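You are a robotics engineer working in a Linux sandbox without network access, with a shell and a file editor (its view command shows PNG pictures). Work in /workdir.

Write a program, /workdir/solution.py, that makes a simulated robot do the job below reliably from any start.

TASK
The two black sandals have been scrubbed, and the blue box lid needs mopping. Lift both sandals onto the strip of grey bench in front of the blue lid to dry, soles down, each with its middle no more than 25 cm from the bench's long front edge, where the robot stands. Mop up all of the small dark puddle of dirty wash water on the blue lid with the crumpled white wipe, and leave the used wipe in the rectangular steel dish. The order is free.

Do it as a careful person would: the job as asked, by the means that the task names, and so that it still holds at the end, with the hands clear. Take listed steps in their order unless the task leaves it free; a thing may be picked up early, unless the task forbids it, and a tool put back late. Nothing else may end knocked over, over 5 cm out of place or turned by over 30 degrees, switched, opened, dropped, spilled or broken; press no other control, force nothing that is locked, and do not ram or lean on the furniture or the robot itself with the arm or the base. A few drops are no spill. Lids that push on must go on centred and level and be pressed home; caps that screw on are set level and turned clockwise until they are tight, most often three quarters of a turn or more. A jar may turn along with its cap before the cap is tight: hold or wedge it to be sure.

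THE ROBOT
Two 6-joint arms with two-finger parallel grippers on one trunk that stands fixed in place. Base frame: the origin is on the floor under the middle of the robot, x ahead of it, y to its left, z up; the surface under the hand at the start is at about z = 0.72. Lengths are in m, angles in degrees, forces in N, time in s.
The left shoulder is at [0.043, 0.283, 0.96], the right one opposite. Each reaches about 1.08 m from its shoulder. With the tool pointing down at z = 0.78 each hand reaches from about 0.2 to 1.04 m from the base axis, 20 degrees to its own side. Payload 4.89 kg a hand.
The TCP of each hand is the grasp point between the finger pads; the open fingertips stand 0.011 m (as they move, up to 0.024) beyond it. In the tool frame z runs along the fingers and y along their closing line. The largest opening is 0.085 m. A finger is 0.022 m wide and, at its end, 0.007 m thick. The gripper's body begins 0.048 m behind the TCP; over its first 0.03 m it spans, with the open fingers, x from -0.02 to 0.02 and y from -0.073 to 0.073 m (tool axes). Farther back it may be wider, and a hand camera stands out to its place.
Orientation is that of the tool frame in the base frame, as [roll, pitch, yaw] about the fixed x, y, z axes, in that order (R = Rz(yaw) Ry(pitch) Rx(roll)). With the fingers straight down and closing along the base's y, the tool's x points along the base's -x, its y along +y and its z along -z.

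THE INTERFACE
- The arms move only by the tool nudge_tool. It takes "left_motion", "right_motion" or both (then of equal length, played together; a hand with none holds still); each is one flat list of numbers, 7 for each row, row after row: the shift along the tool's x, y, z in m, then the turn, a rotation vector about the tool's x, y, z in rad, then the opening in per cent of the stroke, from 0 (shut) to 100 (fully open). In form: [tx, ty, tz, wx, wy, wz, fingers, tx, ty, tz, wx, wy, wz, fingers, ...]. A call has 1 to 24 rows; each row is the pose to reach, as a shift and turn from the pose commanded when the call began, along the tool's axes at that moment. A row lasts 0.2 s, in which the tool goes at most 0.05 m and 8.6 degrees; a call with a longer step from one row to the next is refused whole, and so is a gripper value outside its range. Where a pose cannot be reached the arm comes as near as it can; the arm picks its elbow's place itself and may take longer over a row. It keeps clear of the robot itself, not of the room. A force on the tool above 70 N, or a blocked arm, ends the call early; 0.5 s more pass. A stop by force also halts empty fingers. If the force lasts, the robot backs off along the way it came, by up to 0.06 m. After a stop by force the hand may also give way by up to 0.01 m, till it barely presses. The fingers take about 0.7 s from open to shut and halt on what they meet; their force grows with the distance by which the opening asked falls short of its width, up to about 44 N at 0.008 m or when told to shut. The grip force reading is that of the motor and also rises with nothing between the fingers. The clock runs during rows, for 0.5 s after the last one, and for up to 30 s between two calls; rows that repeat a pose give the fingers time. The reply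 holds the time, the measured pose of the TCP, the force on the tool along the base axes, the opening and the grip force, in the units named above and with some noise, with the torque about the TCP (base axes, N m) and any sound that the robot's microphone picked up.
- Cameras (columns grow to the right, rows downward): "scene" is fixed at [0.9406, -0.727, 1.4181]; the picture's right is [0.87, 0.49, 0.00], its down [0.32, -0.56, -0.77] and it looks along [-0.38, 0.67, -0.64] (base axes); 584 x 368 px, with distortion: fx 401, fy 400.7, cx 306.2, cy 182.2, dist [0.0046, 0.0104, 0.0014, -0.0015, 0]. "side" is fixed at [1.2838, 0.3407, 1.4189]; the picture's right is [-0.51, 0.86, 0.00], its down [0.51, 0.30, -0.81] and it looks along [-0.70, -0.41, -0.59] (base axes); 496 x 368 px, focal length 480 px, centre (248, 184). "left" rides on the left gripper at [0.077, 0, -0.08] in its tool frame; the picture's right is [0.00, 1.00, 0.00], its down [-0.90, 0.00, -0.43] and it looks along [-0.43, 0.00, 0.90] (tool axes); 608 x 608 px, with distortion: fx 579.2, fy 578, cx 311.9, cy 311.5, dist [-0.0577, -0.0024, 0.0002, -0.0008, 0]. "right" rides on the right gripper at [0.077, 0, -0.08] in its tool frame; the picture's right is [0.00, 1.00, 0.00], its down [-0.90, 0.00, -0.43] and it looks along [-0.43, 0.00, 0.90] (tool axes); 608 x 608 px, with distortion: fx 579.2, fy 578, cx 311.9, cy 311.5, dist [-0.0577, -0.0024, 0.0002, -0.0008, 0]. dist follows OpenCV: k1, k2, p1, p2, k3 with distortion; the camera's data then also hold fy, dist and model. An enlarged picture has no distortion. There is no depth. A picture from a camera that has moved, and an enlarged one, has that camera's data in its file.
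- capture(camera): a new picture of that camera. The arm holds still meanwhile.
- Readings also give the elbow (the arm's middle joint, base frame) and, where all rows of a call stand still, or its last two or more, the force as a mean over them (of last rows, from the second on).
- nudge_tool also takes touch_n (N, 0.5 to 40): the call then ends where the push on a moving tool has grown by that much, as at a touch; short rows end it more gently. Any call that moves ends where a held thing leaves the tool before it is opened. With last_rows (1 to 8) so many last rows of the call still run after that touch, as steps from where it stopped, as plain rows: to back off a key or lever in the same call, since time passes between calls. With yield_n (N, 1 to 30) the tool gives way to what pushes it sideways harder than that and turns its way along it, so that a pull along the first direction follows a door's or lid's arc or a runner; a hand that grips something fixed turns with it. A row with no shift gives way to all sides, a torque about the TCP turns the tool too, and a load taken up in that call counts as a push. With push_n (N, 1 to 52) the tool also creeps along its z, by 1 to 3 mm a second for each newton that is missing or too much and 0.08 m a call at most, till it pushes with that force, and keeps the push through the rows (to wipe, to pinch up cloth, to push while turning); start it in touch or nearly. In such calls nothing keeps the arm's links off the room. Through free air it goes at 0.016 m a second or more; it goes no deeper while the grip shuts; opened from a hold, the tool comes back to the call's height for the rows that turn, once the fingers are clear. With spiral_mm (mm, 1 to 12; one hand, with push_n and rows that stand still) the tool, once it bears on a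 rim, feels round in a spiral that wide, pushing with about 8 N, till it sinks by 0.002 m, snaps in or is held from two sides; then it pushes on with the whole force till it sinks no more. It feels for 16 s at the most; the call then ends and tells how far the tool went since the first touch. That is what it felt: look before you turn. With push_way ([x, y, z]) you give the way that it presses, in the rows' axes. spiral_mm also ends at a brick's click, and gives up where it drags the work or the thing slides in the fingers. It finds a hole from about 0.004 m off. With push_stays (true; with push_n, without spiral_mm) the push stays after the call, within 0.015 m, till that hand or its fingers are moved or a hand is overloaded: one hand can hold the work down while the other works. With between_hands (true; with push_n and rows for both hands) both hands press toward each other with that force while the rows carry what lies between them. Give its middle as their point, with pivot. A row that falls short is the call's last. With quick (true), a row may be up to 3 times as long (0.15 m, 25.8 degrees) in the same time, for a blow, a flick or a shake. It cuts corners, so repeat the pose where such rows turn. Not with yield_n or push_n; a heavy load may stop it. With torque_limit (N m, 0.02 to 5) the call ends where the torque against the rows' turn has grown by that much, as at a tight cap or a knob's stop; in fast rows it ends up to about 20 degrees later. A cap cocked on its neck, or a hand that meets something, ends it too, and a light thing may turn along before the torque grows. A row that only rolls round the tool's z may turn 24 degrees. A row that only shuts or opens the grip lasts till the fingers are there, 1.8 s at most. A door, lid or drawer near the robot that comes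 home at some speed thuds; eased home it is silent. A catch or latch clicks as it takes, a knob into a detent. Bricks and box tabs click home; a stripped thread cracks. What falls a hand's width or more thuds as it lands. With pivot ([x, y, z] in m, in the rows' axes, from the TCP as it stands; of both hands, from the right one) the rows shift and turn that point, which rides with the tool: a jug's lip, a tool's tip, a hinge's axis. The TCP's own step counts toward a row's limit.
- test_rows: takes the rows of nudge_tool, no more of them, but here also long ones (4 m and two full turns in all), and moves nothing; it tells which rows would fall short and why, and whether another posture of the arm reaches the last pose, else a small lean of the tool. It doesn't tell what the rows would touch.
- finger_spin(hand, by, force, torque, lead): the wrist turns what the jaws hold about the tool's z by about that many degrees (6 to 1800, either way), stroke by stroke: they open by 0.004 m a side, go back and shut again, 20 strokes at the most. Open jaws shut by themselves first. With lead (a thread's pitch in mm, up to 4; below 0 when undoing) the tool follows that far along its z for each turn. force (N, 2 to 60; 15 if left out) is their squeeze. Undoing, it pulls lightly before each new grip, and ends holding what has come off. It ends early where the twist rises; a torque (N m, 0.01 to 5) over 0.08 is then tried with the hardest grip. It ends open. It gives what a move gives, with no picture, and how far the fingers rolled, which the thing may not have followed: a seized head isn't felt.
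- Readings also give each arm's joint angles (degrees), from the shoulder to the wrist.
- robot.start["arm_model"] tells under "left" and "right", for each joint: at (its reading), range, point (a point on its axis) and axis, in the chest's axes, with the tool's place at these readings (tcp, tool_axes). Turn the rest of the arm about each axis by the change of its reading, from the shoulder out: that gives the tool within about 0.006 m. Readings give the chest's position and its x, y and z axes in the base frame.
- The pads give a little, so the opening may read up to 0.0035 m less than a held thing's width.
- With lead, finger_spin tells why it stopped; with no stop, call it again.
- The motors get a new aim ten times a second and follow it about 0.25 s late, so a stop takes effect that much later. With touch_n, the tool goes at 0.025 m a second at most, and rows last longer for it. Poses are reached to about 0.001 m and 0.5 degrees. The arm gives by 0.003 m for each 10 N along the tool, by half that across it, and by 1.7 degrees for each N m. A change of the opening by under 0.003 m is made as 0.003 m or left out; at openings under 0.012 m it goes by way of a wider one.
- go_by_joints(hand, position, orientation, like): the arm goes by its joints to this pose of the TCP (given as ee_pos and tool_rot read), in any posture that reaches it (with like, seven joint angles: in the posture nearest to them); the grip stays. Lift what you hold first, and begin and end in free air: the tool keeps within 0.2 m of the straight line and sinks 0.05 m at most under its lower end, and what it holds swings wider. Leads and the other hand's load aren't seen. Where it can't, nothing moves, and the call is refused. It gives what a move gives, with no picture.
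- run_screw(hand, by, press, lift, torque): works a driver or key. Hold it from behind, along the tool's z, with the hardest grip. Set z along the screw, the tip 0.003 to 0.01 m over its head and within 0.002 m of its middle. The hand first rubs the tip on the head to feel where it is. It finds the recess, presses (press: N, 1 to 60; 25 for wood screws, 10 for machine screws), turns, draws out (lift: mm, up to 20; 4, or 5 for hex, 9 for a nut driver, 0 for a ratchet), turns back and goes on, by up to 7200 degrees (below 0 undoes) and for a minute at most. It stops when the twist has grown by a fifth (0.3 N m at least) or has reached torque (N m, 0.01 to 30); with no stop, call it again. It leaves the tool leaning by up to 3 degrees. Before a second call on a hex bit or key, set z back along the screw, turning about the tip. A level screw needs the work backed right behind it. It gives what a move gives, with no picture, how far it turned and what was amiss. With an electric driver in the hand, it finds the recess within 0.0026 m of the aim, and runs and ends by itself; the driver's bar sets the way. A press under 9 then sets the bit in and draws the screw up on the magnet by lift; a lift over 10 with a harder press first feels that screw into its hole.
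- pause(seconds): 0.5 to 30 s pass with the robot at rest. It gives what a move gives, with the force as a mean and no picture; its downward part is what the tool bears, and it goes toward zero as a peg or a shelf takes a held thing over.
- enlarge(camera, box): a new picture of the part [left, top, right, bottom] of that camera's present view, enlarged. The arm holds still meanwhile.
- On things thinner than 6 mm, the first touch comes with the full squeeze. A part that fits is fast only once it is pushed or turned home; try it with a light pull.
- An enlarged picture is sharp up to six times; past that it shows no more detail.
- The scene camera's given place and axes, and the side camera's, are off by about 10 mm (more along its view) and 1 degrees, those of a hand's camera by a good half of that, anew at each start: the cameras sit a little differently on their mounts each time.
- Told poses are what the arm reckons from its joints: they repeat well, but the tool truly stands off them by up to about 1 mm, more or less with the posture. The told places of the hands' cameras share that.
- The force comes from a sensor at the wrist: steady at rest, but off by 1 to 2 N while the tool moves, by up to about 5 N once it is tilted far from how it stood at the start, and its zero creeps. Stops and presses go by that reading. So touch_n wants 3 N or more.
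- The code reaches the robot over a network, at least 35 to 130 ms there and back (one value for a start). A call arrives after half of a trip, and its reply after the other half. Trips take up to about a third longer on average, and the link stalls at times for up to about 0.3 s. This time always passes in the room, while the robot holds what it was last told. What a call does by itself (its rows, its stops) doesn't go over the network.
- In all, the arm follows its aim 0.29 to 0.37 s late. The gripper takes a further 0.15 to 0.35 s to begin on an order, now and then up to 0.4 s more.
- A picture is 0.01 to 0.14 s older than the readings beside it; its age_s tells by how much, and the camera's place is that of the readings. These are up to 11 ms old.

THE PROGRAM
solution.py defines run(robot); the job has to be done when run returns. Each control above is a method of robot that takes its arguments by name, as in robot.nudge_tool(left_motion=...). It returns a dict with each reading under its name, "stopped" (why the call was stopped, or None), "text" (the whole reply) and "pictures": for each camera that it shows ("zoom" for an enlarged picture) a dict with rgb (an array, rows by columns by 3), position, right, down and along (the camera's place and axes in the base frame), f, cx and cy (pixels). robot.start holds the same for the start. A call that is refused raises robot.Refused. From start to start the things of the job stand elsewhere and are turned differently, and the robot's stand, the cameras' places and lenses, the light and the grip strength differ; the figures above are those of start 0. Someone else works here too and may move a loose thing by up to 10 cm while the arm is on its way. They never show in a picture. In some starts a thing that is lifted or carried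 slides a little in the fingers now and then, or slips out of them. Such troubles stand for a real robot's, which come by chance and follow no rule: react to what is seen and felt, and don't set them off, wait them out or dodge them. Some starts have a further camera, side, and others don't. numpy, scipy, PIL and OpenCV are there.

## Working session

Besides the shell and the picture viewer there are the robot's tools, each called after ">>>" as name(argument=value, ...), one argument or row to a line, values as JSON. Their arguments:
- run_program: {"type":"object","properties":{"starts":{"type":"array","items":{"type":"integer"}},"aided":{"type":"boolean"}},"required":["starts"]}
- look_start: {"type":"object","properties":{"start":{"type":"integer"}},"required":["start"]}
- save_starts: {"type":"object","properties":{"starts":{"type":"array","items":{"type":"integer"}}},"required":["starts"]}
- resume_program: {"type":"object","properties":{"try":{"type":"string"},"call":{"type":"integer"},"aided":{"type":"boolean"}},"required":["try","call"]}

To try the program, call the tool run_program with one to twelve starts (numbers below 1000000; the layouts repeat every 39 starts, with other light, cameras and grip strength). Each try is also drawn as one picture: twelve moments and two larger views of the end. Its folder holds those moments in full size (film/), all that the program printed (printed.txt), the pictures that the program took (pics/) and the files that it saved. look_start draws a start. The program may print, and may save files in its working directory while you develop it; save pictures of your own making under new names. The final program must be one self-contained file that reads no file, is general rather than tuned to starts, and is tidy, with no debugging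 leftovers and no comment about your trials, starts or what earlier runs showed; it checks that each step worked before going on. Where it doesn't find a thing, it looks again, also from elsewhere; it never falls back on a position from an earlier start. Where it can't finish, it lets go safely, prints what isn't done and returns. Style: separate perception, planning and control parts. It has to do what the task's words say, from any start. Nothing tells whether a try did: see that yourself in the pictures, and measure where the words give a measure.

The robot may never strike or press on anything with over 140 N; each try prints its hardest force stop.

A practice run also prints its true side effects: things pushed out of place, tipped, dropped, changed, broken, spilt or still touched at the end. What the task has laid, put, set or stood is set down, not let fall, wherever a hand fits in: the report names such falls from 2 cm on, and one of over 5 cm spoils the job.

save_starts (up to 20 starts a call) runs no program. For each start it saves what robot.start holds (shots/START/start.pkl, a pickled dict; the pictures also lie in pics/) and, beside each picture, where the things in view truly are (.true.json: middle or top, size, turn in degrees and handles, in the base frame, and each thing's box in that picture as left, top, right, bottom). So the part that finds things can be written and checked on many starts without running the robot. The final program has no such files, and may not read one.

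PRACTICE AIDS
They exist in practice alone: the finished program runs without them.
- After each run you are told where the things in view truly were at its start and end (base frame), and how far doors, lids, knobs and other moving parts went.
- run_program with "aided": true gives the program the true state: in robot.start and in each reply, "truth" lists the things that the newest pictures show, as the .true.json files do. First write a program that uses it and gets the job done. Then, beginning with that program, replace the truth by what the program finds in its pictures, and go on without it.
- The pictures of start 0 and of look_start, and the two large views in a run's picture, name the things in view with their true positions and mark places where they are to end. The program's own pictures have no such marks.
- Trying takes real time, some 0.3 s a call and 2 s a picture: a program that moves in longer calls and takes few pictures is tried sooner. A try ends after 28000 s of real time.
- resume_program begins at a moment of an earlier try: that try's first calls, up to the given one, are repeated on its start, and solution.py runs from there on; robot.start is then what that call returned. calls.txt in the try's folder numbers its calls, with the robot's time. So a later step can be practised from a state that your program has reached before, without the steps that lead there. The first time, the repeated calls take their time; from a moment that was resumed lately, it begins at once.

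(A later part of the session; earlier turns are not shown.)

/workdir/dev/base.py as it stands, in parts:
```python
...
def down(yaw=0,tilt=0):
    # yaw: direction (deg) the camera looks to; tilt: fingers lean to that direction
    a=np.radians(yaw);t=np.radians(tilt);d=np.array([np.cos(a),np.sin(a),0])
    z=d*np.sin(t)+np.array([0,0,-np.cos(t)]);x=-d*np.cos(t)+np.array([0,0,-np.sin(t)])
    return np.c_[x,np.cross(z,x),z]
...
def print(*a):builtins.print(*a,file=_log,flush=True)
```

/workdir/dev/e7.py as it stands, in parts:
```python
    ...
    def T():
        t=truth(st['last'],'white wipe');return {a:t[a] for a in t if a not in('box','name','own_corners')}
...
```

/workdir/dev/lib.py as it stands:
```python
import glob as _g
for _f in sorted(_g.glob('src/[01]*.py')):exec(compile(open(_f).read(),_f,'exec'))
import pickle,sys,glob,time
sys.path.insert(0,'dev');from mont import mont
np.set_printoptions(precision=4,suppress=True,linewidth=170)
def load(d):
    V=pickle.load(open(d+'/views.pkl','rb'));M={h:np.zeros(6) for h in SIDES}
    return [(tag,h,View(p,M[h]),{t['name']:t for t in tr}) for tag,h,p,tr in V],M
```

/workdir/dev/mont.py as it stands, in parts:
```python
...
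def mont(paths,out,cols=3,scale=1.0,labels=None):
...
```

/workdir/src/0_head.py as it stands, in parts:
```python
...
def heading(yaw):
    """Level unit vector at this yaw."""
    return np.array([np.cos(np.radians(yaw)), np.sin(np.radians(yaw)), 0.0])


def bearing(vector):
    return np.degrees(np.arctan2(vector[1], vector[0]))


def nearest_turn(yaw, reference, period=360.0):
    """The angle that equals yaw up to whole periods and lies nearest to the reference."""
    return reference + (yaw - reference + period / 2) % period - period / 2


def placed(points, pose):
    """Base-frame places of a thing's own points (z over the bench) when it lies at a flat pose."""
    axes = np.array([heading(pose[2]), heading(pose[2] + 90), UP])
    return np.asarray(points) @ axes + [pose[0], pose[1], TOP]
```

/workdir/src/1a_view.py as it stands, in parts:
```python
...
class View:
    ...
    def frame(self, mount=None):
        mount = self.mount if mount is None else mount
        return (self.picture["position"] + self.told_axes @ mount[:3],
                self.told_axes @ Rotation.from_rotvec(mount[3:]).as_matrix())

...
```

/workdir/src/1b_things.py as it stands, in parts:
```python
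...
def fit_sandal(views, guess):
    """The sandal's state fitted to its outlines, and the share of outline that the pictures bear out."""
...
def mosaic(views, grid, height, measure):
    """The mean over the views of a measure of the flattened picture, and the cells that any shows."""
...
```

```bash
cd /workdir && cat dev/e13.py dev/e14.py dev/e7.py dev/mont.py dev/showmop2.py; cat dev/e9.py
```

```text
from scipy.signal import fftconvolve
def proj(pic,P):
    d=P-np.array(pic['position']);z=d@np.array(pic['along']);x=d@np.array(pic['right'])/z;y=d@np.array(pic['down'])/z
    k=pic['dist'];r2=x*x+y*y;s=1+k[0]*r2+k[1]*r2*r2
    return pic['f']*(x*s+2*k[2]*x*y+k[3]*(r2+2*x*x))+pic['cx'],pic['fy']*(y*s+k[2]*(r2+2*y*y)+2*k[3]*x*y)+pic['cy']
def run(robot):
    st={'last':robot.start}
    A=Arm(robot,'right',st);B=Arm(robot,'left',st);Z=np.array([0,0,1.]);A.g=0
    P=np.array([0.6842,0.0302,0.72]);R=down(90,0)
    H=np.array([.68,-.10,.79])
    A.move(H+Z*.05,R);A.move(H,R)
    B.move([.66,.23,.92],down(-90,10))
    g=np.arange(-55,56)*.001;X,Y=np.meshgrid(g,g,indexing='ij');G=P+np.stack([X,Y,0*X],-1)
    def look():
        pic=robot.capture(camera='left')['pictures']['left'];u,v=proj(pic,G)
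        im=cv2.remap(cv2.GaussianBlur(pic['rgb'],(0,0),.8),u.astype('f'),v.astype('f'),1)
        bg=cv2.medianBlur(cv2.morphologyEx(im,cv2.MORPH_CLOSE,cv2.getStructuringElement(2,(55,55))),15).astype(float)
        t=np.clip((im[...,2]-70.)/(bg[...,2]-70),.03,1);h=-np.log(t);h[h<.1]=0
        return im,h
    n=161;q=(np.arange(n)-80)*.001;U,V=np.meshgrid(q,q,indexing='ij')
    E0=.3*np.exp(-(U*U+V*V)/2/.02**2)+.1*((abs(U)<.05)&(abs(V)<.07));num=0*U;den=0*U
    im,h=look();log=[(None,im,h)]
    for it in range(30):
        E=(cv2.GaussianBlur(num,(0,0),2)+.3*E0)/(cv2.GaussianBlur(den,(0,0),2)+.3)
        S=fftconvolve(np.minimum(h,1.),E[::-1,::-1],'same');i,j=np.unravel_index(S.argmax(),S.shape);p=G[i,j]
        A.move(p+Z*.06,R);A.move(p+Z*.0262,R,step=.012);st['last']=robot.pause(seconds=4);A.move(p+Z*.06,R,step=.02);A.move(H,R)
        im,h2=look();log.append((p,im,h2))
        def put(a):
            big=np.pad(a,80);return big[i:i+n,j:j+n]
        num=.9*num+put(np.minimum(h,1)-np.minimum(h2,1));den=.9*den+put(np.minimum(h,1));h=h2
        print(it,p-P,'%d %d'%(h.sum(),(h>.35).sum()),st['last']['clock'])
        if h.sum()<3:break
    pickle.dump((log,E),open('mop.pkl','wb'));robot.capture(camera='right')
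def run(robot):
    st={'last':robot.start};k=which(robot)
    A=Arm(robot,'right',st);B=Arm(robot,'left',st);Z=np.array([0,0,1.])
    def T():
        t=truth(st['last'],'white wipe');return t
    def D():return truth(st['last'],'steel dish for used swabs')
    def rep(tag):
        t=T();d=D();Y=Rot.from_euler('z',d['yaw'],degrees=True).as_matrix();c=np.array([*d['centre'][:2],.72])
        print(tag,st['last']['clock'],'c',(np.array(t['centre'])-c)@Y,'top',t['top_z'],'open',t['lies_open'],((np.array(t['own_corners'])-c)@Y).round(3).tolist(),d['centre'],d['yaw'],d['tilt'],st['last']['right_gripper_width'])
    def pinch(p,R,g,z0=.72):
        A.g=g;A.move([p[0],p[1],.79],R);A.move([p[0],p[1],z0+.022],R,step=.02)
        A.move([p[0],p[1],z0],R,step=.005,touch_n=4);A.show('touch')
        st['last']=robot.nudge_tool(right_motion=[v for gg in(g*.66,g*.33,0,0) for v in [0]*6+[gg]],push_n=4);A.g=0;A.show('shut')
    def near(y,ref,per=180):return (y-ref+per/2)%per-per/2+ref
    def photo(tag):
        p,R=A.pose();A.move([p[0],p[1],.83],R,step=.03);yaw=np.degrees(np.arctan2(-R[1,0],-R[0,0]));a=np.radians(yaw)
        A.g=100;A.move([c[0]+.035*np.cos(a),c[1]+.035*np.sin(a),.88],down(yaw,-15));robot.capture(camera='right');robot.capture(camera='left');rep(tag)
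    w=np.array(T()['centre']);d=D();c=np.array(d['centre'])
    B.move([c[0],c[1]+.33,.85],down(-90,30))
    yaw0={24:81,6:81,9:-9,14:-9}[k];g={24:100,6:70,9:100,14:100}[k]
    ax=np.array([np.cos(np.radians(81)),np.sin(np.radians(81)),0])
    pinch(w+ax*{24:-.005,6:-.03,9:-.01,14:-.01}[k],down(yaw0),g)
    p=A.pose()[0];A.move(p+Z*.07,down(yaw0));rep('held')
    yaw=near(d['yaw']+(90 if k==9 else 0),yaw0);R=down(yaw);u=-R[:,0]
    q=c-u*(.025 if k==6 else 0)
    A.move([q[0],q[1],.815],R);robot.capture(camera='left');A.move([q[0],q[1],.755],R,step=.02);A.move([q[0],q[1],.74],R,step=.005,touch_n=4);A.show('dish');rep('in')
    A.grip(25,3);photo('released')
    if k in(24,6):
        R=down(yaw-90);A.move([c[0],c[1],.83],R);pinch(c,R,100,.722);rep('gathered');A.grip(20,3);photo('released2')
    else:
        A.g=0;A.move([c[0],c[1],.81],R);A.move([c[0],c[1],.74],R,step=.01,touch_n=6);A.show('press');photo('pressed')
def ray(pic,uv):
    K=np.array([[pic['f'],0,pic['cx']],[0,pic.get('fy',pic['f']),pic['cy']],[0,0,1.]])
    n=cv2.undistortPoints(np.array(uv,float).reshape(-1,1,2),K,np.array(pic.get('dist',[0]*5),float)).reshape(-1,2)
    return n[:,:1]*np.array(pic['right'])+n[:,1:]*np.array(pic['down'])+np.array(pic['along'])
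def onplane(pic,uv,z=.72):
    d=ray(pic,uv);o=np.array(pic['position']);return o+d*((z-o[2])/d[:,2:])
def run(robot):
    st={'last':robot.start};k=which(robot)
    A=Arm(robot,'right',st);B=Arm(robot,'left',st);Z=np.array([0,0,1.])
    def T():
        t=truth(st['last'],'white wipe');return {a:t[a] for a in t if a not in('box','name','own_corners')}
    P=onplane(robot.start['pictures']['left'],[[57,208]])[0];print('puddle',P)
    w=np.array(T()['centre']);print(T())
    B.move([.62,.2,.95],down(-90,20))
    R=down(90,0)
    A.grip(70,2)
    A.move([w[0],w[1],.80],R);robot.capture(camera='right')
    A.move([w[0],w[1],.745],R);A.show('above')
    A.move([w[0],w[1],.725],R,step=.005,touch_n=4);A.show('touch');robot.capture(camera='right')
    st['last']=robot.nudge_tool(right_motion=[v for g in(60,50,40,30,20,10,0,0,0,0) for v in [0]*6+[g]],push_n=5);A.g=0;A.show('shut');robot.capture(camera='right')
    p=A.pose()[0];A.move(p+Z*.12,R,step=.02);A.show('up');print(T());robot.capture(camera='right');robot.capture(camera='scene')
    A.move(P+Z*.14,R);A.show('over');print(T());robot.capture(camera='left')
    A.move(P+Z*.045,R,step=.02);A.show('low');print(T());robot.capture(camera='left')
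    A.move(P+Z*.02,R,step=.005,touch_n=4);A.show('touch');print(T());robot.capture(camera='left');p=A.pose()[0]
    A.move(P+Z*.14,R,step=.02);robot.capture(camera='left')
    A.move(p+Z*.002,R,step=.02)
    rows=[[.02*min(1,i/4)*np.cos(i*np.pi/6),.02*min(1,i/4)*np.sin(i*np.pi/6),0,0,0,0,0] for i in range(1,25)]
    A.call(rows,push_n=6);A.show('rub');print(T());robot.capture(camera='left')
    A.move(P+Z*.14,R,step=.02);robot.capture(camera='left');print(T())
    d=truth(st['last'],'steel dish for used swabs');D=np.array(d['centre'])
    A.move([D[0],D[1],.86],R);robot.capture(camera='left');robot.capture(camera='scene');print(T())
    A.move([D[0],D[1],.765],R,step=.01);A.show('dish');print(T());robot.capture(camera='scene')
    A.grip(60,4);A.move([D[0],D[1],.95],R,step=.02);robot.capture(camera='right');print(T(),truth(st['last'],'steel dish for used swabs'))
import sys, cv2, numpy as np, os
def mont(paths,out,cols=3,scale=1.0,labels=None):
    ims=[]
    for i,p in enumerate(paths):
        im=cv2.imread(p) if isinstance(p,str) else p
        if im is None: continue
        if scale!=1: im=cv2.resize(im,None,fx=scale,fy=scale,interpolation=cv2.INTER_AREA if scale<1 else cv2.INTER_CUBIC)
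        im=im.copy()
        cv2.putText(im,str(labels[i]) if labels else (p[-28:] if isinstance(p,str) else str(i)),(4,14),0,0.5,(0,255,255),1)
        ims.append(im)
    h=max(i.shape[0] for i in ims); w=max(i.shape[1] for i in ims)
    rows=(len(ims)+cols-1)//cols
    M=np.zeros((rows*h,cols*w,3),np.uint8)
    for k,im in enumerate(ims):
        M[k//cols*h:k//cols*h+im.shape[0],k%cols*w:k%cols*w+im.shape[1]]=im
    cv2.imwrite(out,M)
if __name__=='__main__':
    mont(sys.argv[4:],sys.argv[1],int(sys.argv[2]),float(sys.argv[3]))
import cv2,sys,pickle,numpy as np
sys.path.insert(0,'dev')
from mont import mont
log,E=pickle.load(open(sys.argv[1]+'/mop.pkl','rb'))
ims=[cv2.resize(im[...,::-1],None,fx=1.6,fy=1.6,interpolation=cv2.INTER_CUBIC) for p,im,h in log]
ims.append(cv2.cvtColor(np.clip(E*200+55,0,255).astype('uint8'),cv2.COLOR_GRAY2BGR))
mont(ims,'view/a.png',8,1)
def ray(pic,uv):
    K=np.array([[pic['f'],0,pic['cx']],[0,pic.get('fy',pic['f']),pic['cy']],[0,0,1.]])
    n=cv2.undistortPoints(np.array(uv,float).reshape(-1,1,2),K,np.array(pic.get('dist',[0]*5),float)).reshape(-1,2)
    return n[:,:1]*np.array(pic['right'])+n[:,1:]*np.array(pic['down'])+np.array(pic['along'])
def run(robot):
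    st={'last':robot.start}
    A=Arm(robot,'right',st);B=Arm(robot,'left',st);Z=np.array([0,0,1.]);A.g=0
    P=np.array([0.6842,0.0302,0.72]);R=down(90,0)
    H=np.array([.66,-.12,.84])
    A.move(H,R)
    B.move([.66,.23,.92],down(-90,10))
    def look():
        p=A.pose()[0];A.move([p[0],p[1],.80],R);A.move(H,R);robot.capture(camera='left');robot.capture(camera='right')
    robot.capture(camera='left')
    for dx,dy,h,t in[(0,0,.0265,10),(0,0,.0265,10),(0,0,.0265,25),(0,0.012,.0265,10),(0,-0.012,.0265,10),(0.012,0,.0265,10),(-0.012,0,.0265,10)]:
        A.move(P+[dx,dy,.06],R);A.move(P+[dx,dy,h],R,step=.01)
        st['last']=robot.pause(seconds=t);A.show('end')
        look()
```

View /workdir/start0/pics/000_scene.png

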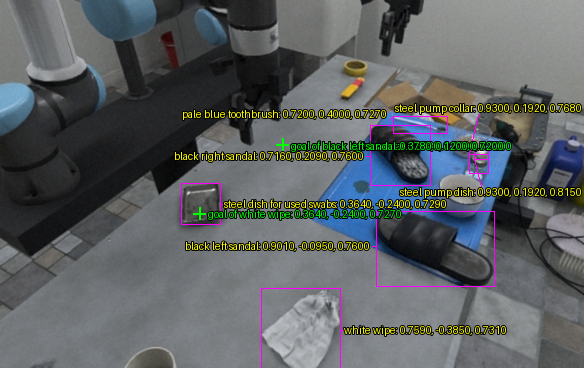

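```bash
cd /workdir && python3 -c "
exec(open('dev/lib.py').read())
ims=[]
for k in (0,19,3):
    V,M=load(f'runs/018_start{k}')
    S=[v for tag,h,v,t in V if tag=='survey']+[V[2][2],V[10][2]]
    ims+=[v.rgb[...,::-1].astype('uint8') for v in S]
mont(ims,'view/a.png',7,0.45)
"
```

```text
(no output)
```

View /workdir/view/a.png

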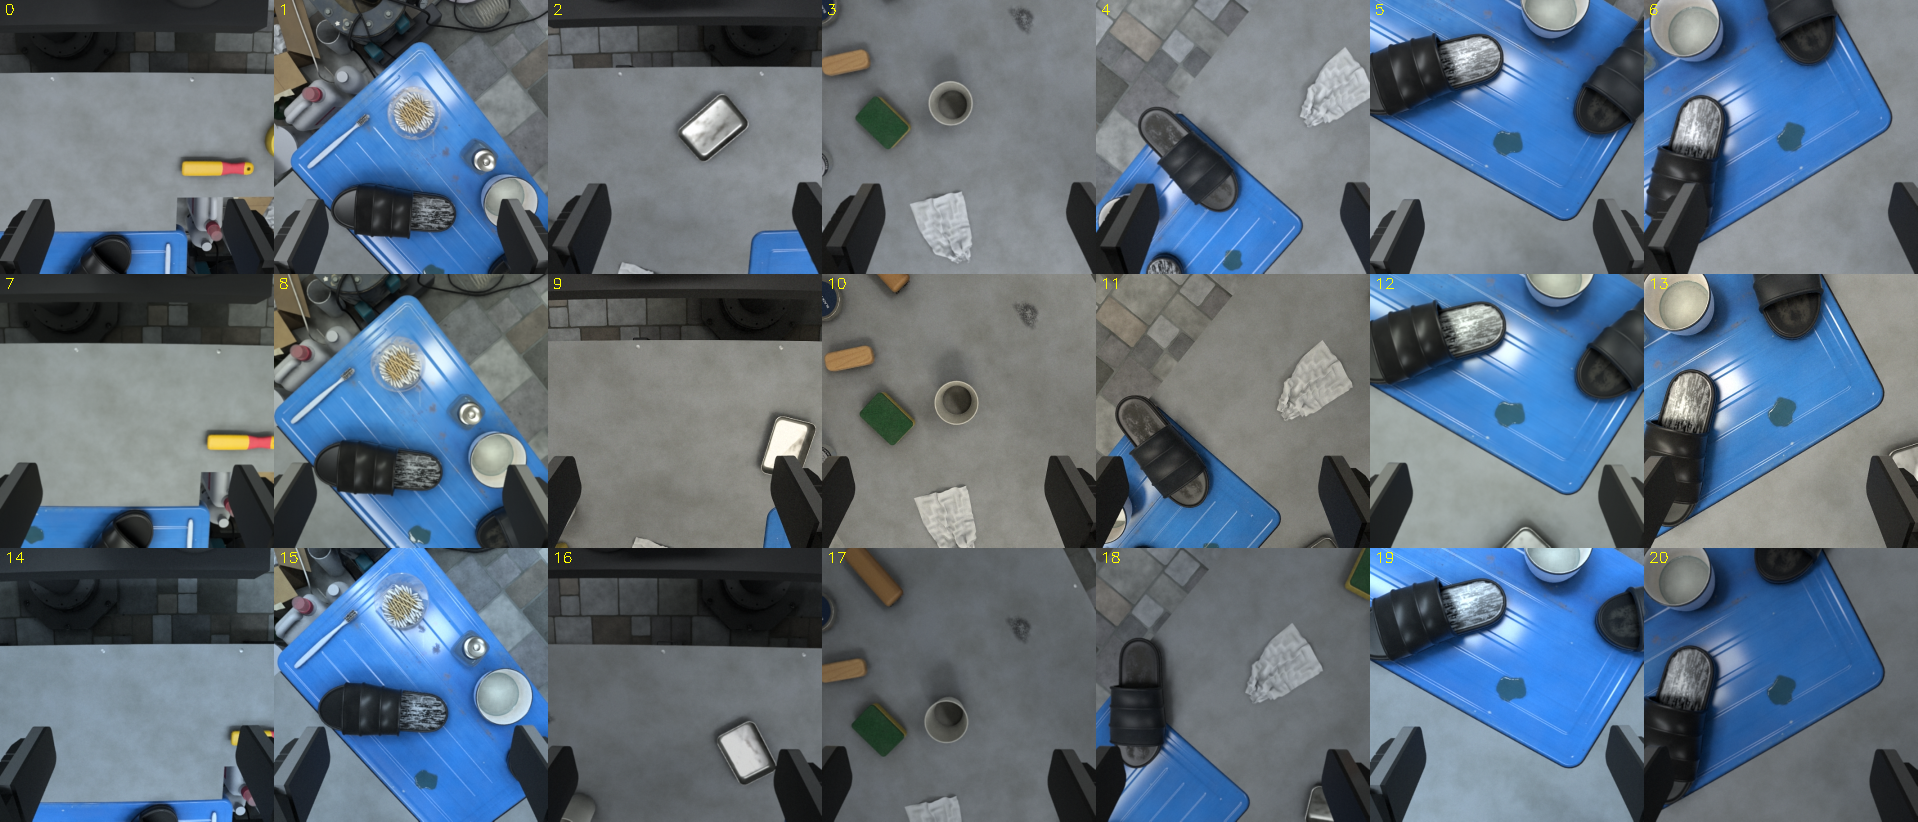

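```bash
cd /workdir && cat > dev/t3.py <<'E'
exec(open('dev/lib.py').read())
MM=pickle.load(open('dev/mounts.pkl','rb'));ims=[]
for k in (0,12,19):
    d=f'runs/018_start{k}'
    V,M=load(d)
    for h in M:M[h][:]=MM[d][h]
    S=[v for tag,h,v,t in V if tag=='survey']+[V[2][2],V[10][2]];T=V[0][3]
    for v in V:
        for k in v[3]:T.setdefault(k,v[3][k])
    dark,_=mosaic(S,WORKSPACE,0.03,darkness);ims.append(cv2.cvtColor((dark*255).astype('uint8'),cv2.COLOR_GRAY2BGR))
    for n in('black right sandal','black left sandal'):
        print(d,n,[np.r_[v[3][n]['centre'][:2],v[3][n]['yaw']] for v in (V[1],V[2],V[9],V[10]) if n in v[3]])
        g=np.r_[T[n]['centre'][:2],T[n]['yaw']]
        print([np.r_[fit_sandal([v],g)] for v in S if fit_sandal([v],g)[1]>0],fit_sandal(S,g))
mont(ims,'view/a.png',3,1.2)
E
python3 dev/t3.py
```

```text
runs/018_start0 black right sandal [array([  0.716,   0.209, 136.   ]), array([  0.716,   0.209, 136.   ]), array([  0.716,   0.209, 136.   ]), array([  0.716,   0.209, 136.   ])]
[array([  0.721 ,   0.2126, 140.5222,   0.1956,   0.7576]), array([  0.717 ,   0.21  , 135.9295,   0.7578,   0.9286]), array([  0.7162,   0.2088, 135.4797,   1.    ,   0.6126]), array([  0.7159,   0.2088, 135.5808,   1.    ,   0.6479])] (array([  0.7162,   0.2091, 135.6278,   1.    ]), np.float64(0.7190635451505016))
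runs/018_start0 black left sandal [array([  0.901,  -0.095, 173.   ]), array([  0.901,  -0.095, 173.   ]), array([  0.901,  -0.095, 173.   ]), array([  0.901,  -0.095, 173.   ])]
[array([  0.9008,  -0.0945, 172.2262,  -0.6297,   0.7196]), array([  0.9011,  -0.0951, 171.8494,  -0.7385,   0.8421]), array([  0.9001,  -0.0974, 169.7124,  -0.4528,   0.6721])] (array([  0.9009,  -0.0946, 172.2667,  -0.8206]), np.float64(0.7195121951219512))
runs/018_start12 black right sandal [array([  0.716,   0.209, 136.   ]), array([  0.716,   0.209, 136.   ]), array([  0.716,   0.209, 136.   ]), array([  0.716,   0.209, 136.   ])]
[array([  0.7218,   0.2165, 145.1582,  -0.0394,   0.8125]), array([  0.7161,   0.2101, 135.737 ,   0.7186,   0.931 ]), array([  0.7187,   0.21  , 134.6745,   0.7096,   0.6053]), array([  0.7169,   0.2085, 135.1683,   1.    ,   0.6618])] (array([  0.7168,   0.2085, 135.4304,   1.    ]), np.float64(0.6754966887417219))
runs/018_start12 black left sandal [array([  0.93 ,  -0.248, 114.   ]), array([  0.93 ,  -0.248, 114.   ]), array([  0.93 ,  -0.248, 114.   ]), array([  0.93 ,  -0.248, 114.   ])]
[array([  0.9306,  -0.2501, 112.9936,  -0.847 ,   0.9664])] (array([  0.9306,  -0.2501, 112.9936,  -0.847 ]), np.float64(0.9663865546218487))
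runs/018_start19 black right sandal [array([  0.716,   0.259, 136.   ]), array([  0.716,   0.259, 136.   ]), array([  0.716,   0.259, 136.   ]), array([  0.716,   0.259, 136.   ])]
[array([  0.718 ,   0.2617, 141.4706,   0.002 ,   0.7317]), array([  0.716 ,   0.2592, 135.5538,   0.7951,   0.7381]), array([  0.7171,   0.2575, 135.207 ,   1.    ,   0.5804]), array([  0.7147,   0.2596, 135.4656,   1.    ,   0.6364])] (array([  0.7156,   0.2586, 135.5725,   1.    ]), np.float64(0.5676567656765676))
runs/018_start19 black left sandal [array([  0.906,  -0.045, 166.   ]), array([  0.906,  -0.045, 166.   ]), array([  0.906,  -0.045, 166.   ]), array([  0.906,  -0.045, 166.   ])]
[array([  0.9051,  -0.0487, 170.1704,  -1.    ,   0.5824]), array([  0.9047,  -0.0477, 165.193 ,  -0.8605,   0.8333]), array([  0.9037,  -0.0453, 164.1405,  -0.7004,   0.7869])] (array([  0.9058,  -0.0451, 166.1838,  -1.    ]), np.float64(0.5248868778280543))
```

View /workdir/view/a.png

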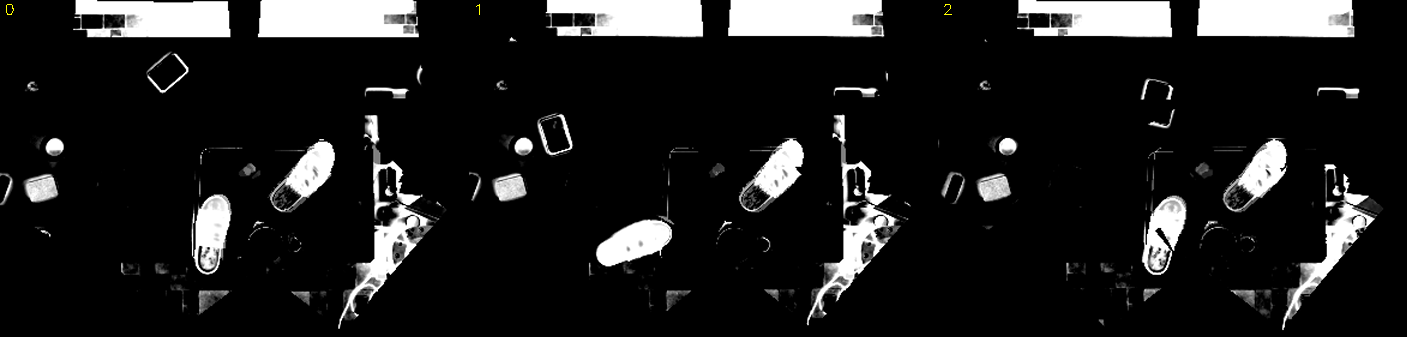

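```bash
cd /workdir && cat dev/e6.py; python3 -c "
exec(open('dev/lib.py').read())
for d in sorted(glob.glob('runs/018_start*')):
    V,M=load(d);last={}
    for i,(tag,h,v,T) in enumerate(V):
        for n,t in T.items():
            if 'centre' not in t: continue
            c=np.array(t['centre'][:2])
            if n in last and np.hypot(*(c-last[n][0]))>.01: print(d,n,'moved between',last[n][1],i,last[n][0],c,last[n][2],t.get('yaw'),'cam',v.frame()[0])
            last[n]=(c,i,t.get('yaw'))
print(V[0][3]['bench front']); print([k for k in V[0][3]])
"
```

```text
def run(robot):
    st={'last':robot.start};k=which(robot)
    name='black right sandal';hand='left'
    A=Arm(robot,hand,st);B=Arm(robot,'right',st);Z=np.array([0,0,1.])
    def T():return truth(st['last'],name)
    def F():return np.array(st['last'][hand+'_wrist_force'])
    def W():return '%.4f/%d'%(st['last'][hand+'_gripper_width'],st['last'][hand+'_finger_force'])
    def frm(t):return np.array([*t['centre'][:2],.72]),Rot.from_euler('z',t['yaw'],degrees=True).as_matrix()
    def RR(Y,pitch):return Y@Rot.from_euler('y',-pitch,degrees=True).as_matrix()@np.diag([1.,-1,-1])
    # carry to the strip, heel toward -y
    c,Y=frm(T());R=RR(Y,10);p=c+Y@[-0.056,-0.001,0.008]-0.011*R[:,2]
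    A.move(p+Z*.09,R);c,Y=frm(T());R=RR(Y,10);p=c+Y@[-0.056,-0.001,0.008]-0.011*R[:,2]
    A.move(p+Z*.09,R);A.move(p,R,step=.01);A.grip(0,5);print(T(),W());A.move(p+Z*.02,R)
    c=np.array([.45,.15,.72]);Y=Rot.from_euler('z',90,degrees=True).as_matrix();R=RR(Y,10);p=c+Y@[-0.056,-0.001,0.008]-0.011*R[:,2]
    A.move(p+Z*.02,R,step=.02,ang=4);A.move(p+Z*.003,R);A.grip(100,4);A.move(p+Z*.1,R,step=.02)
    if k==0:
        RB=down(90,35)@np.diag([-1.,-1,1]);RB=down(90,40)
        B.move([.45,-.15,.95],RB);B.move([.45,-.06,.83],RB);B.show('B')
        def shot(tag):
            robot.capture(camera='right');t=T();print(tag,t['centre'],t['yaw'],t['tilt'],t['size'],W(),F())
        for gx,gy,h in[(-0.04,0.004,0.033),(-0.035,0,0.033)]:
            c,Y=frm(T());R=RR(Y,0);p=c+Y@[gx,gy-0.001,h]-0.011*R[:,2]
            A.move(p+Z*.04,R);A.move(p,R,step=.008);shot('down');A.grip(0,5);A.move(p+Z*.03,R,step=.01);shot('lift')
            A.move(p+Z*.002,R,step=.01);A.grip(100,4);shot('open')
            A.move(p+Y@[-0.025,0,-0.027],R,step=.005);A.move(p+Y@[-0.04,0,-0.027],R,step=.005);A.move(p+Y@[-0.04,0,0.07],R,step=.02)
    else:
        A.grip(0,4)
        for gx,gys in[(-0.07,[0]),(0.11,[0]),(-0.053,[0]),(-0.048,[0]),(-0.025,[0,.02,.03,.04,.046,.05,.053]),(0.01,[0,.03,.04,.046,.05,.055]),(0.06,[0,.03,.045,.055])]:
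            s='x %.3f:'%gx
            for gy in gys:
                c,Y=frm(T());R=RR(Y,0);p=c+Y@[gx,gy,0]+Z*0.024
                A.move(p+Z*.092,R);A.move(p+Z*0.002,R,step=.02,touch_n=3)
                s+=' y%.3f z%.4f'%(gy,A.pose()[0][2]-0.744);A.move(p+Z*.092,R)
            print(s)
        p=np.array([.35,.3,.744]);A.move(p+Z*.1,R);A.move(p+Z*.02,R);A.move(p-Z*.02,R,step=.02,touch_n=3);print('table',A.pose()[0][2]-.744);A.move(p+Z*.1,R)
runs/018_start17 black right sandal moved between 3 4 [0.731 0.323] [0.677 0.33 ] -92.0 -96.0 cam [0.6843 0.2819 0.9315]
runs/018_start19 cotton swab moved between 1 12 [0.876 0.397] [0.883 0.386] -99.0 23.0 cam [ 0.6859 -0.0699  0.9328]
runs/018_start21 cotton swab moved between 11 12 [0.876 0.347] [0.893 0.325] -99.0 23.0 cam [ 0.6839 -0.1198  0.9324]
runs/018_start21 cotton swab moved between 12 13 [0.893 0.325] [0.876 0.347] 23.0 -99.0 cam [0.6943 0.0391 0.9743]
runs/018_start3 cotton swab moved between 1 3 [0.92  0.444] [0.937 0.446] -99.0 -68.0 cam [0.7885 0.1628 0.9507]
runs/018_start8 cotton swab moved between 1 3 [0.876 0.397] [0.891 0.392] -99.0 -100.0 cam [0.738  0.1116 0.951 ]
runs/018_start8 black right sandal moved between 3 4 [0.716 0.259] [0.746 0.201] 136.0 136.0 cam [0.6838 0.2315 0.9311]
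{'name': 'bench front', 'top': [0.378, 0.17, 0.72], 'size': [1.28, 0.26], 'yaw': -90.0}
['black right sandal', 'bench front', 'black left sandal', 'white wipe', 'steel dish for used swabs', 'cream brush cup']
```

```bash
cd /workdir && cat > src/2_plan.py <<'E'


# ------------------------------------------------------------------------------------------------
# Planning
# ------------------------------------------------------------------------------------------------

OPEN_TIP, SHUT_TIP = 0.011, 0.024       # how far the fingertips stand beyond the TCP
CAMERA_PLACE = np.array([0.077, 0.0, -0.08])
CAMERA_AXIS = np.array([-0.43, 0.0, 0.903])


@dataclass(frozen=True)
class Pose:
    """A pose of the TCP: the hand's camera looks toward yaw, the fingers lean that way by tilt."""
    position: np.ndarray
    yaw: float
    tilt: float = 0.0

    @classmethod
    def at_tip(cls, tip, yaw, tilt=0.0, length=OPEN_TIP):
        return cls(tip - length * cls(tip, yaw, tilt).axes[:, 2], yaw, tilt)

    @property
    def axes(self):
        ahead, tilt = heading(self.yaw), np.radians(self.tilt)
        return np.c_[-ahead * np.cos(tilt) - UP * np.sin(tilt), heading(self.yaw + 90),
                     ahead * np.sin(tilt) - UP * np.cos(tilt)]

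    def shifted(self, offset):
        return Pose(self.position + offset, self.yaw, self.tilt)

    def at_height(self, height):
        return self.shifted(UP * (TOP + height - self.position[2]))

    def toward(self, other, share):
        return Pose(self.position + share * (other.position - self.position),
                    self.yaw + share * (other.yaw - self.yaw), self.tilt + share * (other.tilt - self.tilt))


class Arm:
    """What an arm can reach with its elbow up and its hand pointing down."""
    HAND_LENGTH, WRIST_LINK, SIDE_OFFSET = 0.242, 0.1, 0.127
    SPAN = (0.22, 0.806)
    ROLL_LIMIT = 169

    def __init__(self, side):
        self.side = side
        self.shoulder = np.array([0.06, 0.42 * side, 0.96])
        self.rest = Pose(np.array([0.42, 0.55 * side, TOP + 0.33]), 0.0)

    def posture(self, pose):
        """The bearing of the arm's plane, the span from shoulder to wrist, and the wrist's roll."""
        x, y, z = pose.axes.T
        wrist = pose.position - self.HAND_LENGTH * z - self.shoulder
        offset = np.arcsin(min(1.0, self.SIDE_OFFSET / np.hypot(*wrist[:2])))
        plane = bearing(wrist) + self.side * np.degrees(offset)
        link = np.cross(z, heading(plane + 90))
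        link /= np.linalg.norm(link)
        joint = wrist - self.WRIST_LINK * link
        roll = np.degrees(np.arctan2(-link @ y, -link @ x))
        return plane, np.hypot(joint @ heading(plane), joint[2]), nearest_turn(roll, pose.yaw - plane)

    def wound(self, pose):
        """The same pose with the yaw that lies in the wrist's range."""
        roll = self.posture(pose)[2]
        return Pose(pose.position, pose.yaw + nearest_turn(roll, 0) - roll, pose.tilt)

    def reaches(self, *poses):
        return all(self.SPAN[0] < span < self.SPAN[1] and abs(roll) < self.ROLL_LIMIT
                   for _, span, roll in map(self.posture, poses))

    def view_pose(self, target, distance, yaw):
        """A pose that shows the target from as straight above, and as near this yaw, as reach allows."""
        turns = itertools.product(range(-180, 181, 15), range(-25, 26, 5))
        for turn, tilt in sorted(turns, key=lambda option: abs(option[0]) / 6 + option[1]):
            axes = Pose(UP, yaw + turn, tilt).axes
            position = [*target[:2], TOP] - axes @ (distance * CAMERA_AXIS + CAMERA_PLACE)
            pose = self.wound(Pose(position, yaw + turn, tilt))
            if self.reaches(pose):
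                return pose
        return None


STRAP_GRIP = np.array([-0.033, 0.0, 0.033])     # the fingertips astride the strap's rear end
HOVER = 0.07
CARRY_LIFT = 0.03
STRIP_DEPTHS = (0.07, 0.23)
GOAL_DEPTH = 0.17


@dataclass(frozen=True)
class StrapGrasp:
    """A way to hold a sandal: the camera over its heel (facing 0) or over its toe (facing 180)."""
    facing: float
    tilt: float

    def pose(self, sandal, tip=STRAP_GRIP):
        skew = [0.0, -0.002 * sandal[3], 0.0]
        return Pose.at_tip(placed(tip + skew, sandal), sandal[2] + self.facing, self.tilt)


def strap_grasps(arm, sandal):
    """The grasps that this arm can make, with their costs."""
    for facing, tilts in ((0, range(-24, 21, 2)), (180, range(-20, 17, 2))):
        for tilt in tilts:
            grasp = StrapGrasp(facing, tilt)
            pose = arm.wound(grasp.pose(sandal))
            if arm.reaches(pose, pose.shifted(UP * HOVER)):
                _, span, roll = arm.posture(pose)
                yield abs(tilt) + facing / 30 + 20 * span + abs(roll) / 30, grasp
E
cat > dev/t4.py <<'E'
exec(open('dev/lib.py').read())
exec(open('src/2_plan.py').read())
import json
def things(i):
    T={}
    for f in glob.glob(f'shots/{i}/pics/*.true.json'):
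        for t in json.load(open(f))['things']: T[t['name']]=t
    return T
A={h:Arm(s) for h,s in SIDES.items()}
for i in range(26):
    T=things(i);o=np.array(T['bench front']['top'][:2])-[.378,.12];s=''
    for n,hd in(('black left sandal',-1),('black right sandal',1)):
        t=T[n];st=np.r_[t['centre'][:2],t['yaw'],hd]
        opts=[(round(c),h,g.facing,g.tilt) for h in A for c,g in strap_grasps(A[h],st)]
        s+=f" {st[:3]} {min(opts) if opts else None} edge {0.99+o[0]-placed(STRAP_GRIP,st)[0]:.3f}|"
    print(i,s)
E
python3 dev/t4.py
```

```text
0  [  0.901  -0.095 173.   ] (27, 'right', 0, -6) edge 0.056| [  0.716   0.209 136.   ] (17, 'left', 0, 0) edge 0.250|
1  [   0.878   -0.019 -141.   ] (31, 'right', 0, -10) edge 0.086| [  0.716   0.259 136.   ] (17, 'left', 0, 0) edge 0.250|
2  [   0.948    0.029 -162.   ] None edge 0.061| [  0.766   0.309 136.   ] (17, 'left', 0, 0) edge 0.250|
3  [  0.98   -0.052 128.   ] None edge 0.040| [  0.766   0.309 136.   ] (17, 'left', 0, 0) edge 0.250|
4  [   0.893   -0.045 -166.   ] (32, 'right', 180, 10) edge 0.065| [  0.716   0.259 136.   ] (17, 'left', 0, 0) edge 0.250|
5  [  0.906   0.017 -25.   ] (16, 'left', 0, 0) edge 0.114| [  0.716   0.309 136.   ] (16, 'left', 0, 0) edge 0.250|
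6  [  0.89   -0.044 163.   ] (31, 'right', 0, -10) edge 0.068| [  0.716   0.259 136.   ] (17, 'left', 0, 0) edge 0.250|
7  [ 0.837 -0.037 26.   ] (15, 'right', 0, 0) edge 0.183| [  0.716   0.259 136.   ] (17, 'left', 0, 0) edge 0.250|
8  [ 0.813 -0.058 -6.   ] (15, 'right', 0, 0) edge 0.210| [  0.716   0.259 136.   ] (17, 'left', 0, 0) edge 0.250|
9  [  0.96   -0.142 -43.   ] (30, 'right', 0, 12) edge 0.054| [  0.716   0.209 136.   ] (17, 'left', 0, 0) edge 0.250|
10  [   0.945    0.027 -175.   ] None edge 0.062| [  0.766   0.31  136.   ] (17, 'left', 0, 0) edge 0.250|
11  [  0.895  -0.065 175.   ] (29, 'right', 0, -8) edge 0.062| [  0.716   0.259 136.   ] (17, 'left', 0, 0) edge 0.250|
12  [  0.93   -0.248 114.   ] (19, 'right', 0, 0) edge 0.047| [  0.716   0.209 136.   ] (17, 'left', 0, 0) edge 0.250|
13  [   0.841   -0.081 -155.   ] (22, 'right', 180, 0) edge 0.119| [  0.716   0.209 136.   ] (17, 'left', 0, 0) edge 0.250|
14  [  0.899  -0.058 172.   ] (31, 'right', 0, -10) edge 0.058| [  0.716   0.259 136.   ] (17, 'left', 0, 0) edge 0.250|
15  [  0.873  -0.029 146.   ] (26, 'right', 0, -6) edge 0.090| [  0.716   0.259 136.   ] (17, 'left', 0, 0) edge 0.250|
16  [  0.907   0.009 168.   ] (38, 'left', 180, 16) edge 0.051| [  0.716   0.309 136.   ] (16, 'left', 0, 0) edge 0.250|
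17  [  0.913  -0.038 119.   ] None edge 0.061| [  0.731   0.323 -92.   ] (15, 'left', 0, 0) edge 0.258|
18  [  0.896  -0.014 141.   ] (37, 'left', 0, -16) edge 0.068| [  0.716   0.259 136.   ] (17, 'left', 0, 0) edge 0.250|
19  [  0.906  -0.045 166.   ] (35, 'right', 0, -14) edge 0.052| [  0.716   0.259 136.   ] (17, 'left', 0, 0) edge 0.250|
20  [ 0.911 -0.026 -4.   ] (19, 'right', 0, 2) edge 0.112| [  0.716   0.259 136.   ] (17, 'left', 0, 0) edge 0.250|
21  [  0.809  -0.068 -93.   ] (18, 'left', 0, 0) edge 0.179| [  0.716   0.209 136.   ] (17, 'left', 0, 0) edge 0.250|
22  [   0.925   -0.042 -170.   ] None edge 0.083| [  0.766   0.259 136.   ] (18, 'left', 0, 0) edge 0.250|
23  [ 0.944 -0.002 -9.   ] (26, 'left', 0, 10) edge 0.129| [  0.766   0.309 136.   ] (17, 'left', 0, 0) edge 0.250|
24  [   0.885   -0.075 -170.   ] (28, 'right', 180, 6) edge 0.073| [  0.716   0.209 136.   ] (17, 'left', 0, 0) edge 0.250|
25  [ 0.948 -0.074 90.   ] None edge 0.042| [  0.716   0.259 136.   ] (17, 'left', 0, 0) edge 0.250|
```

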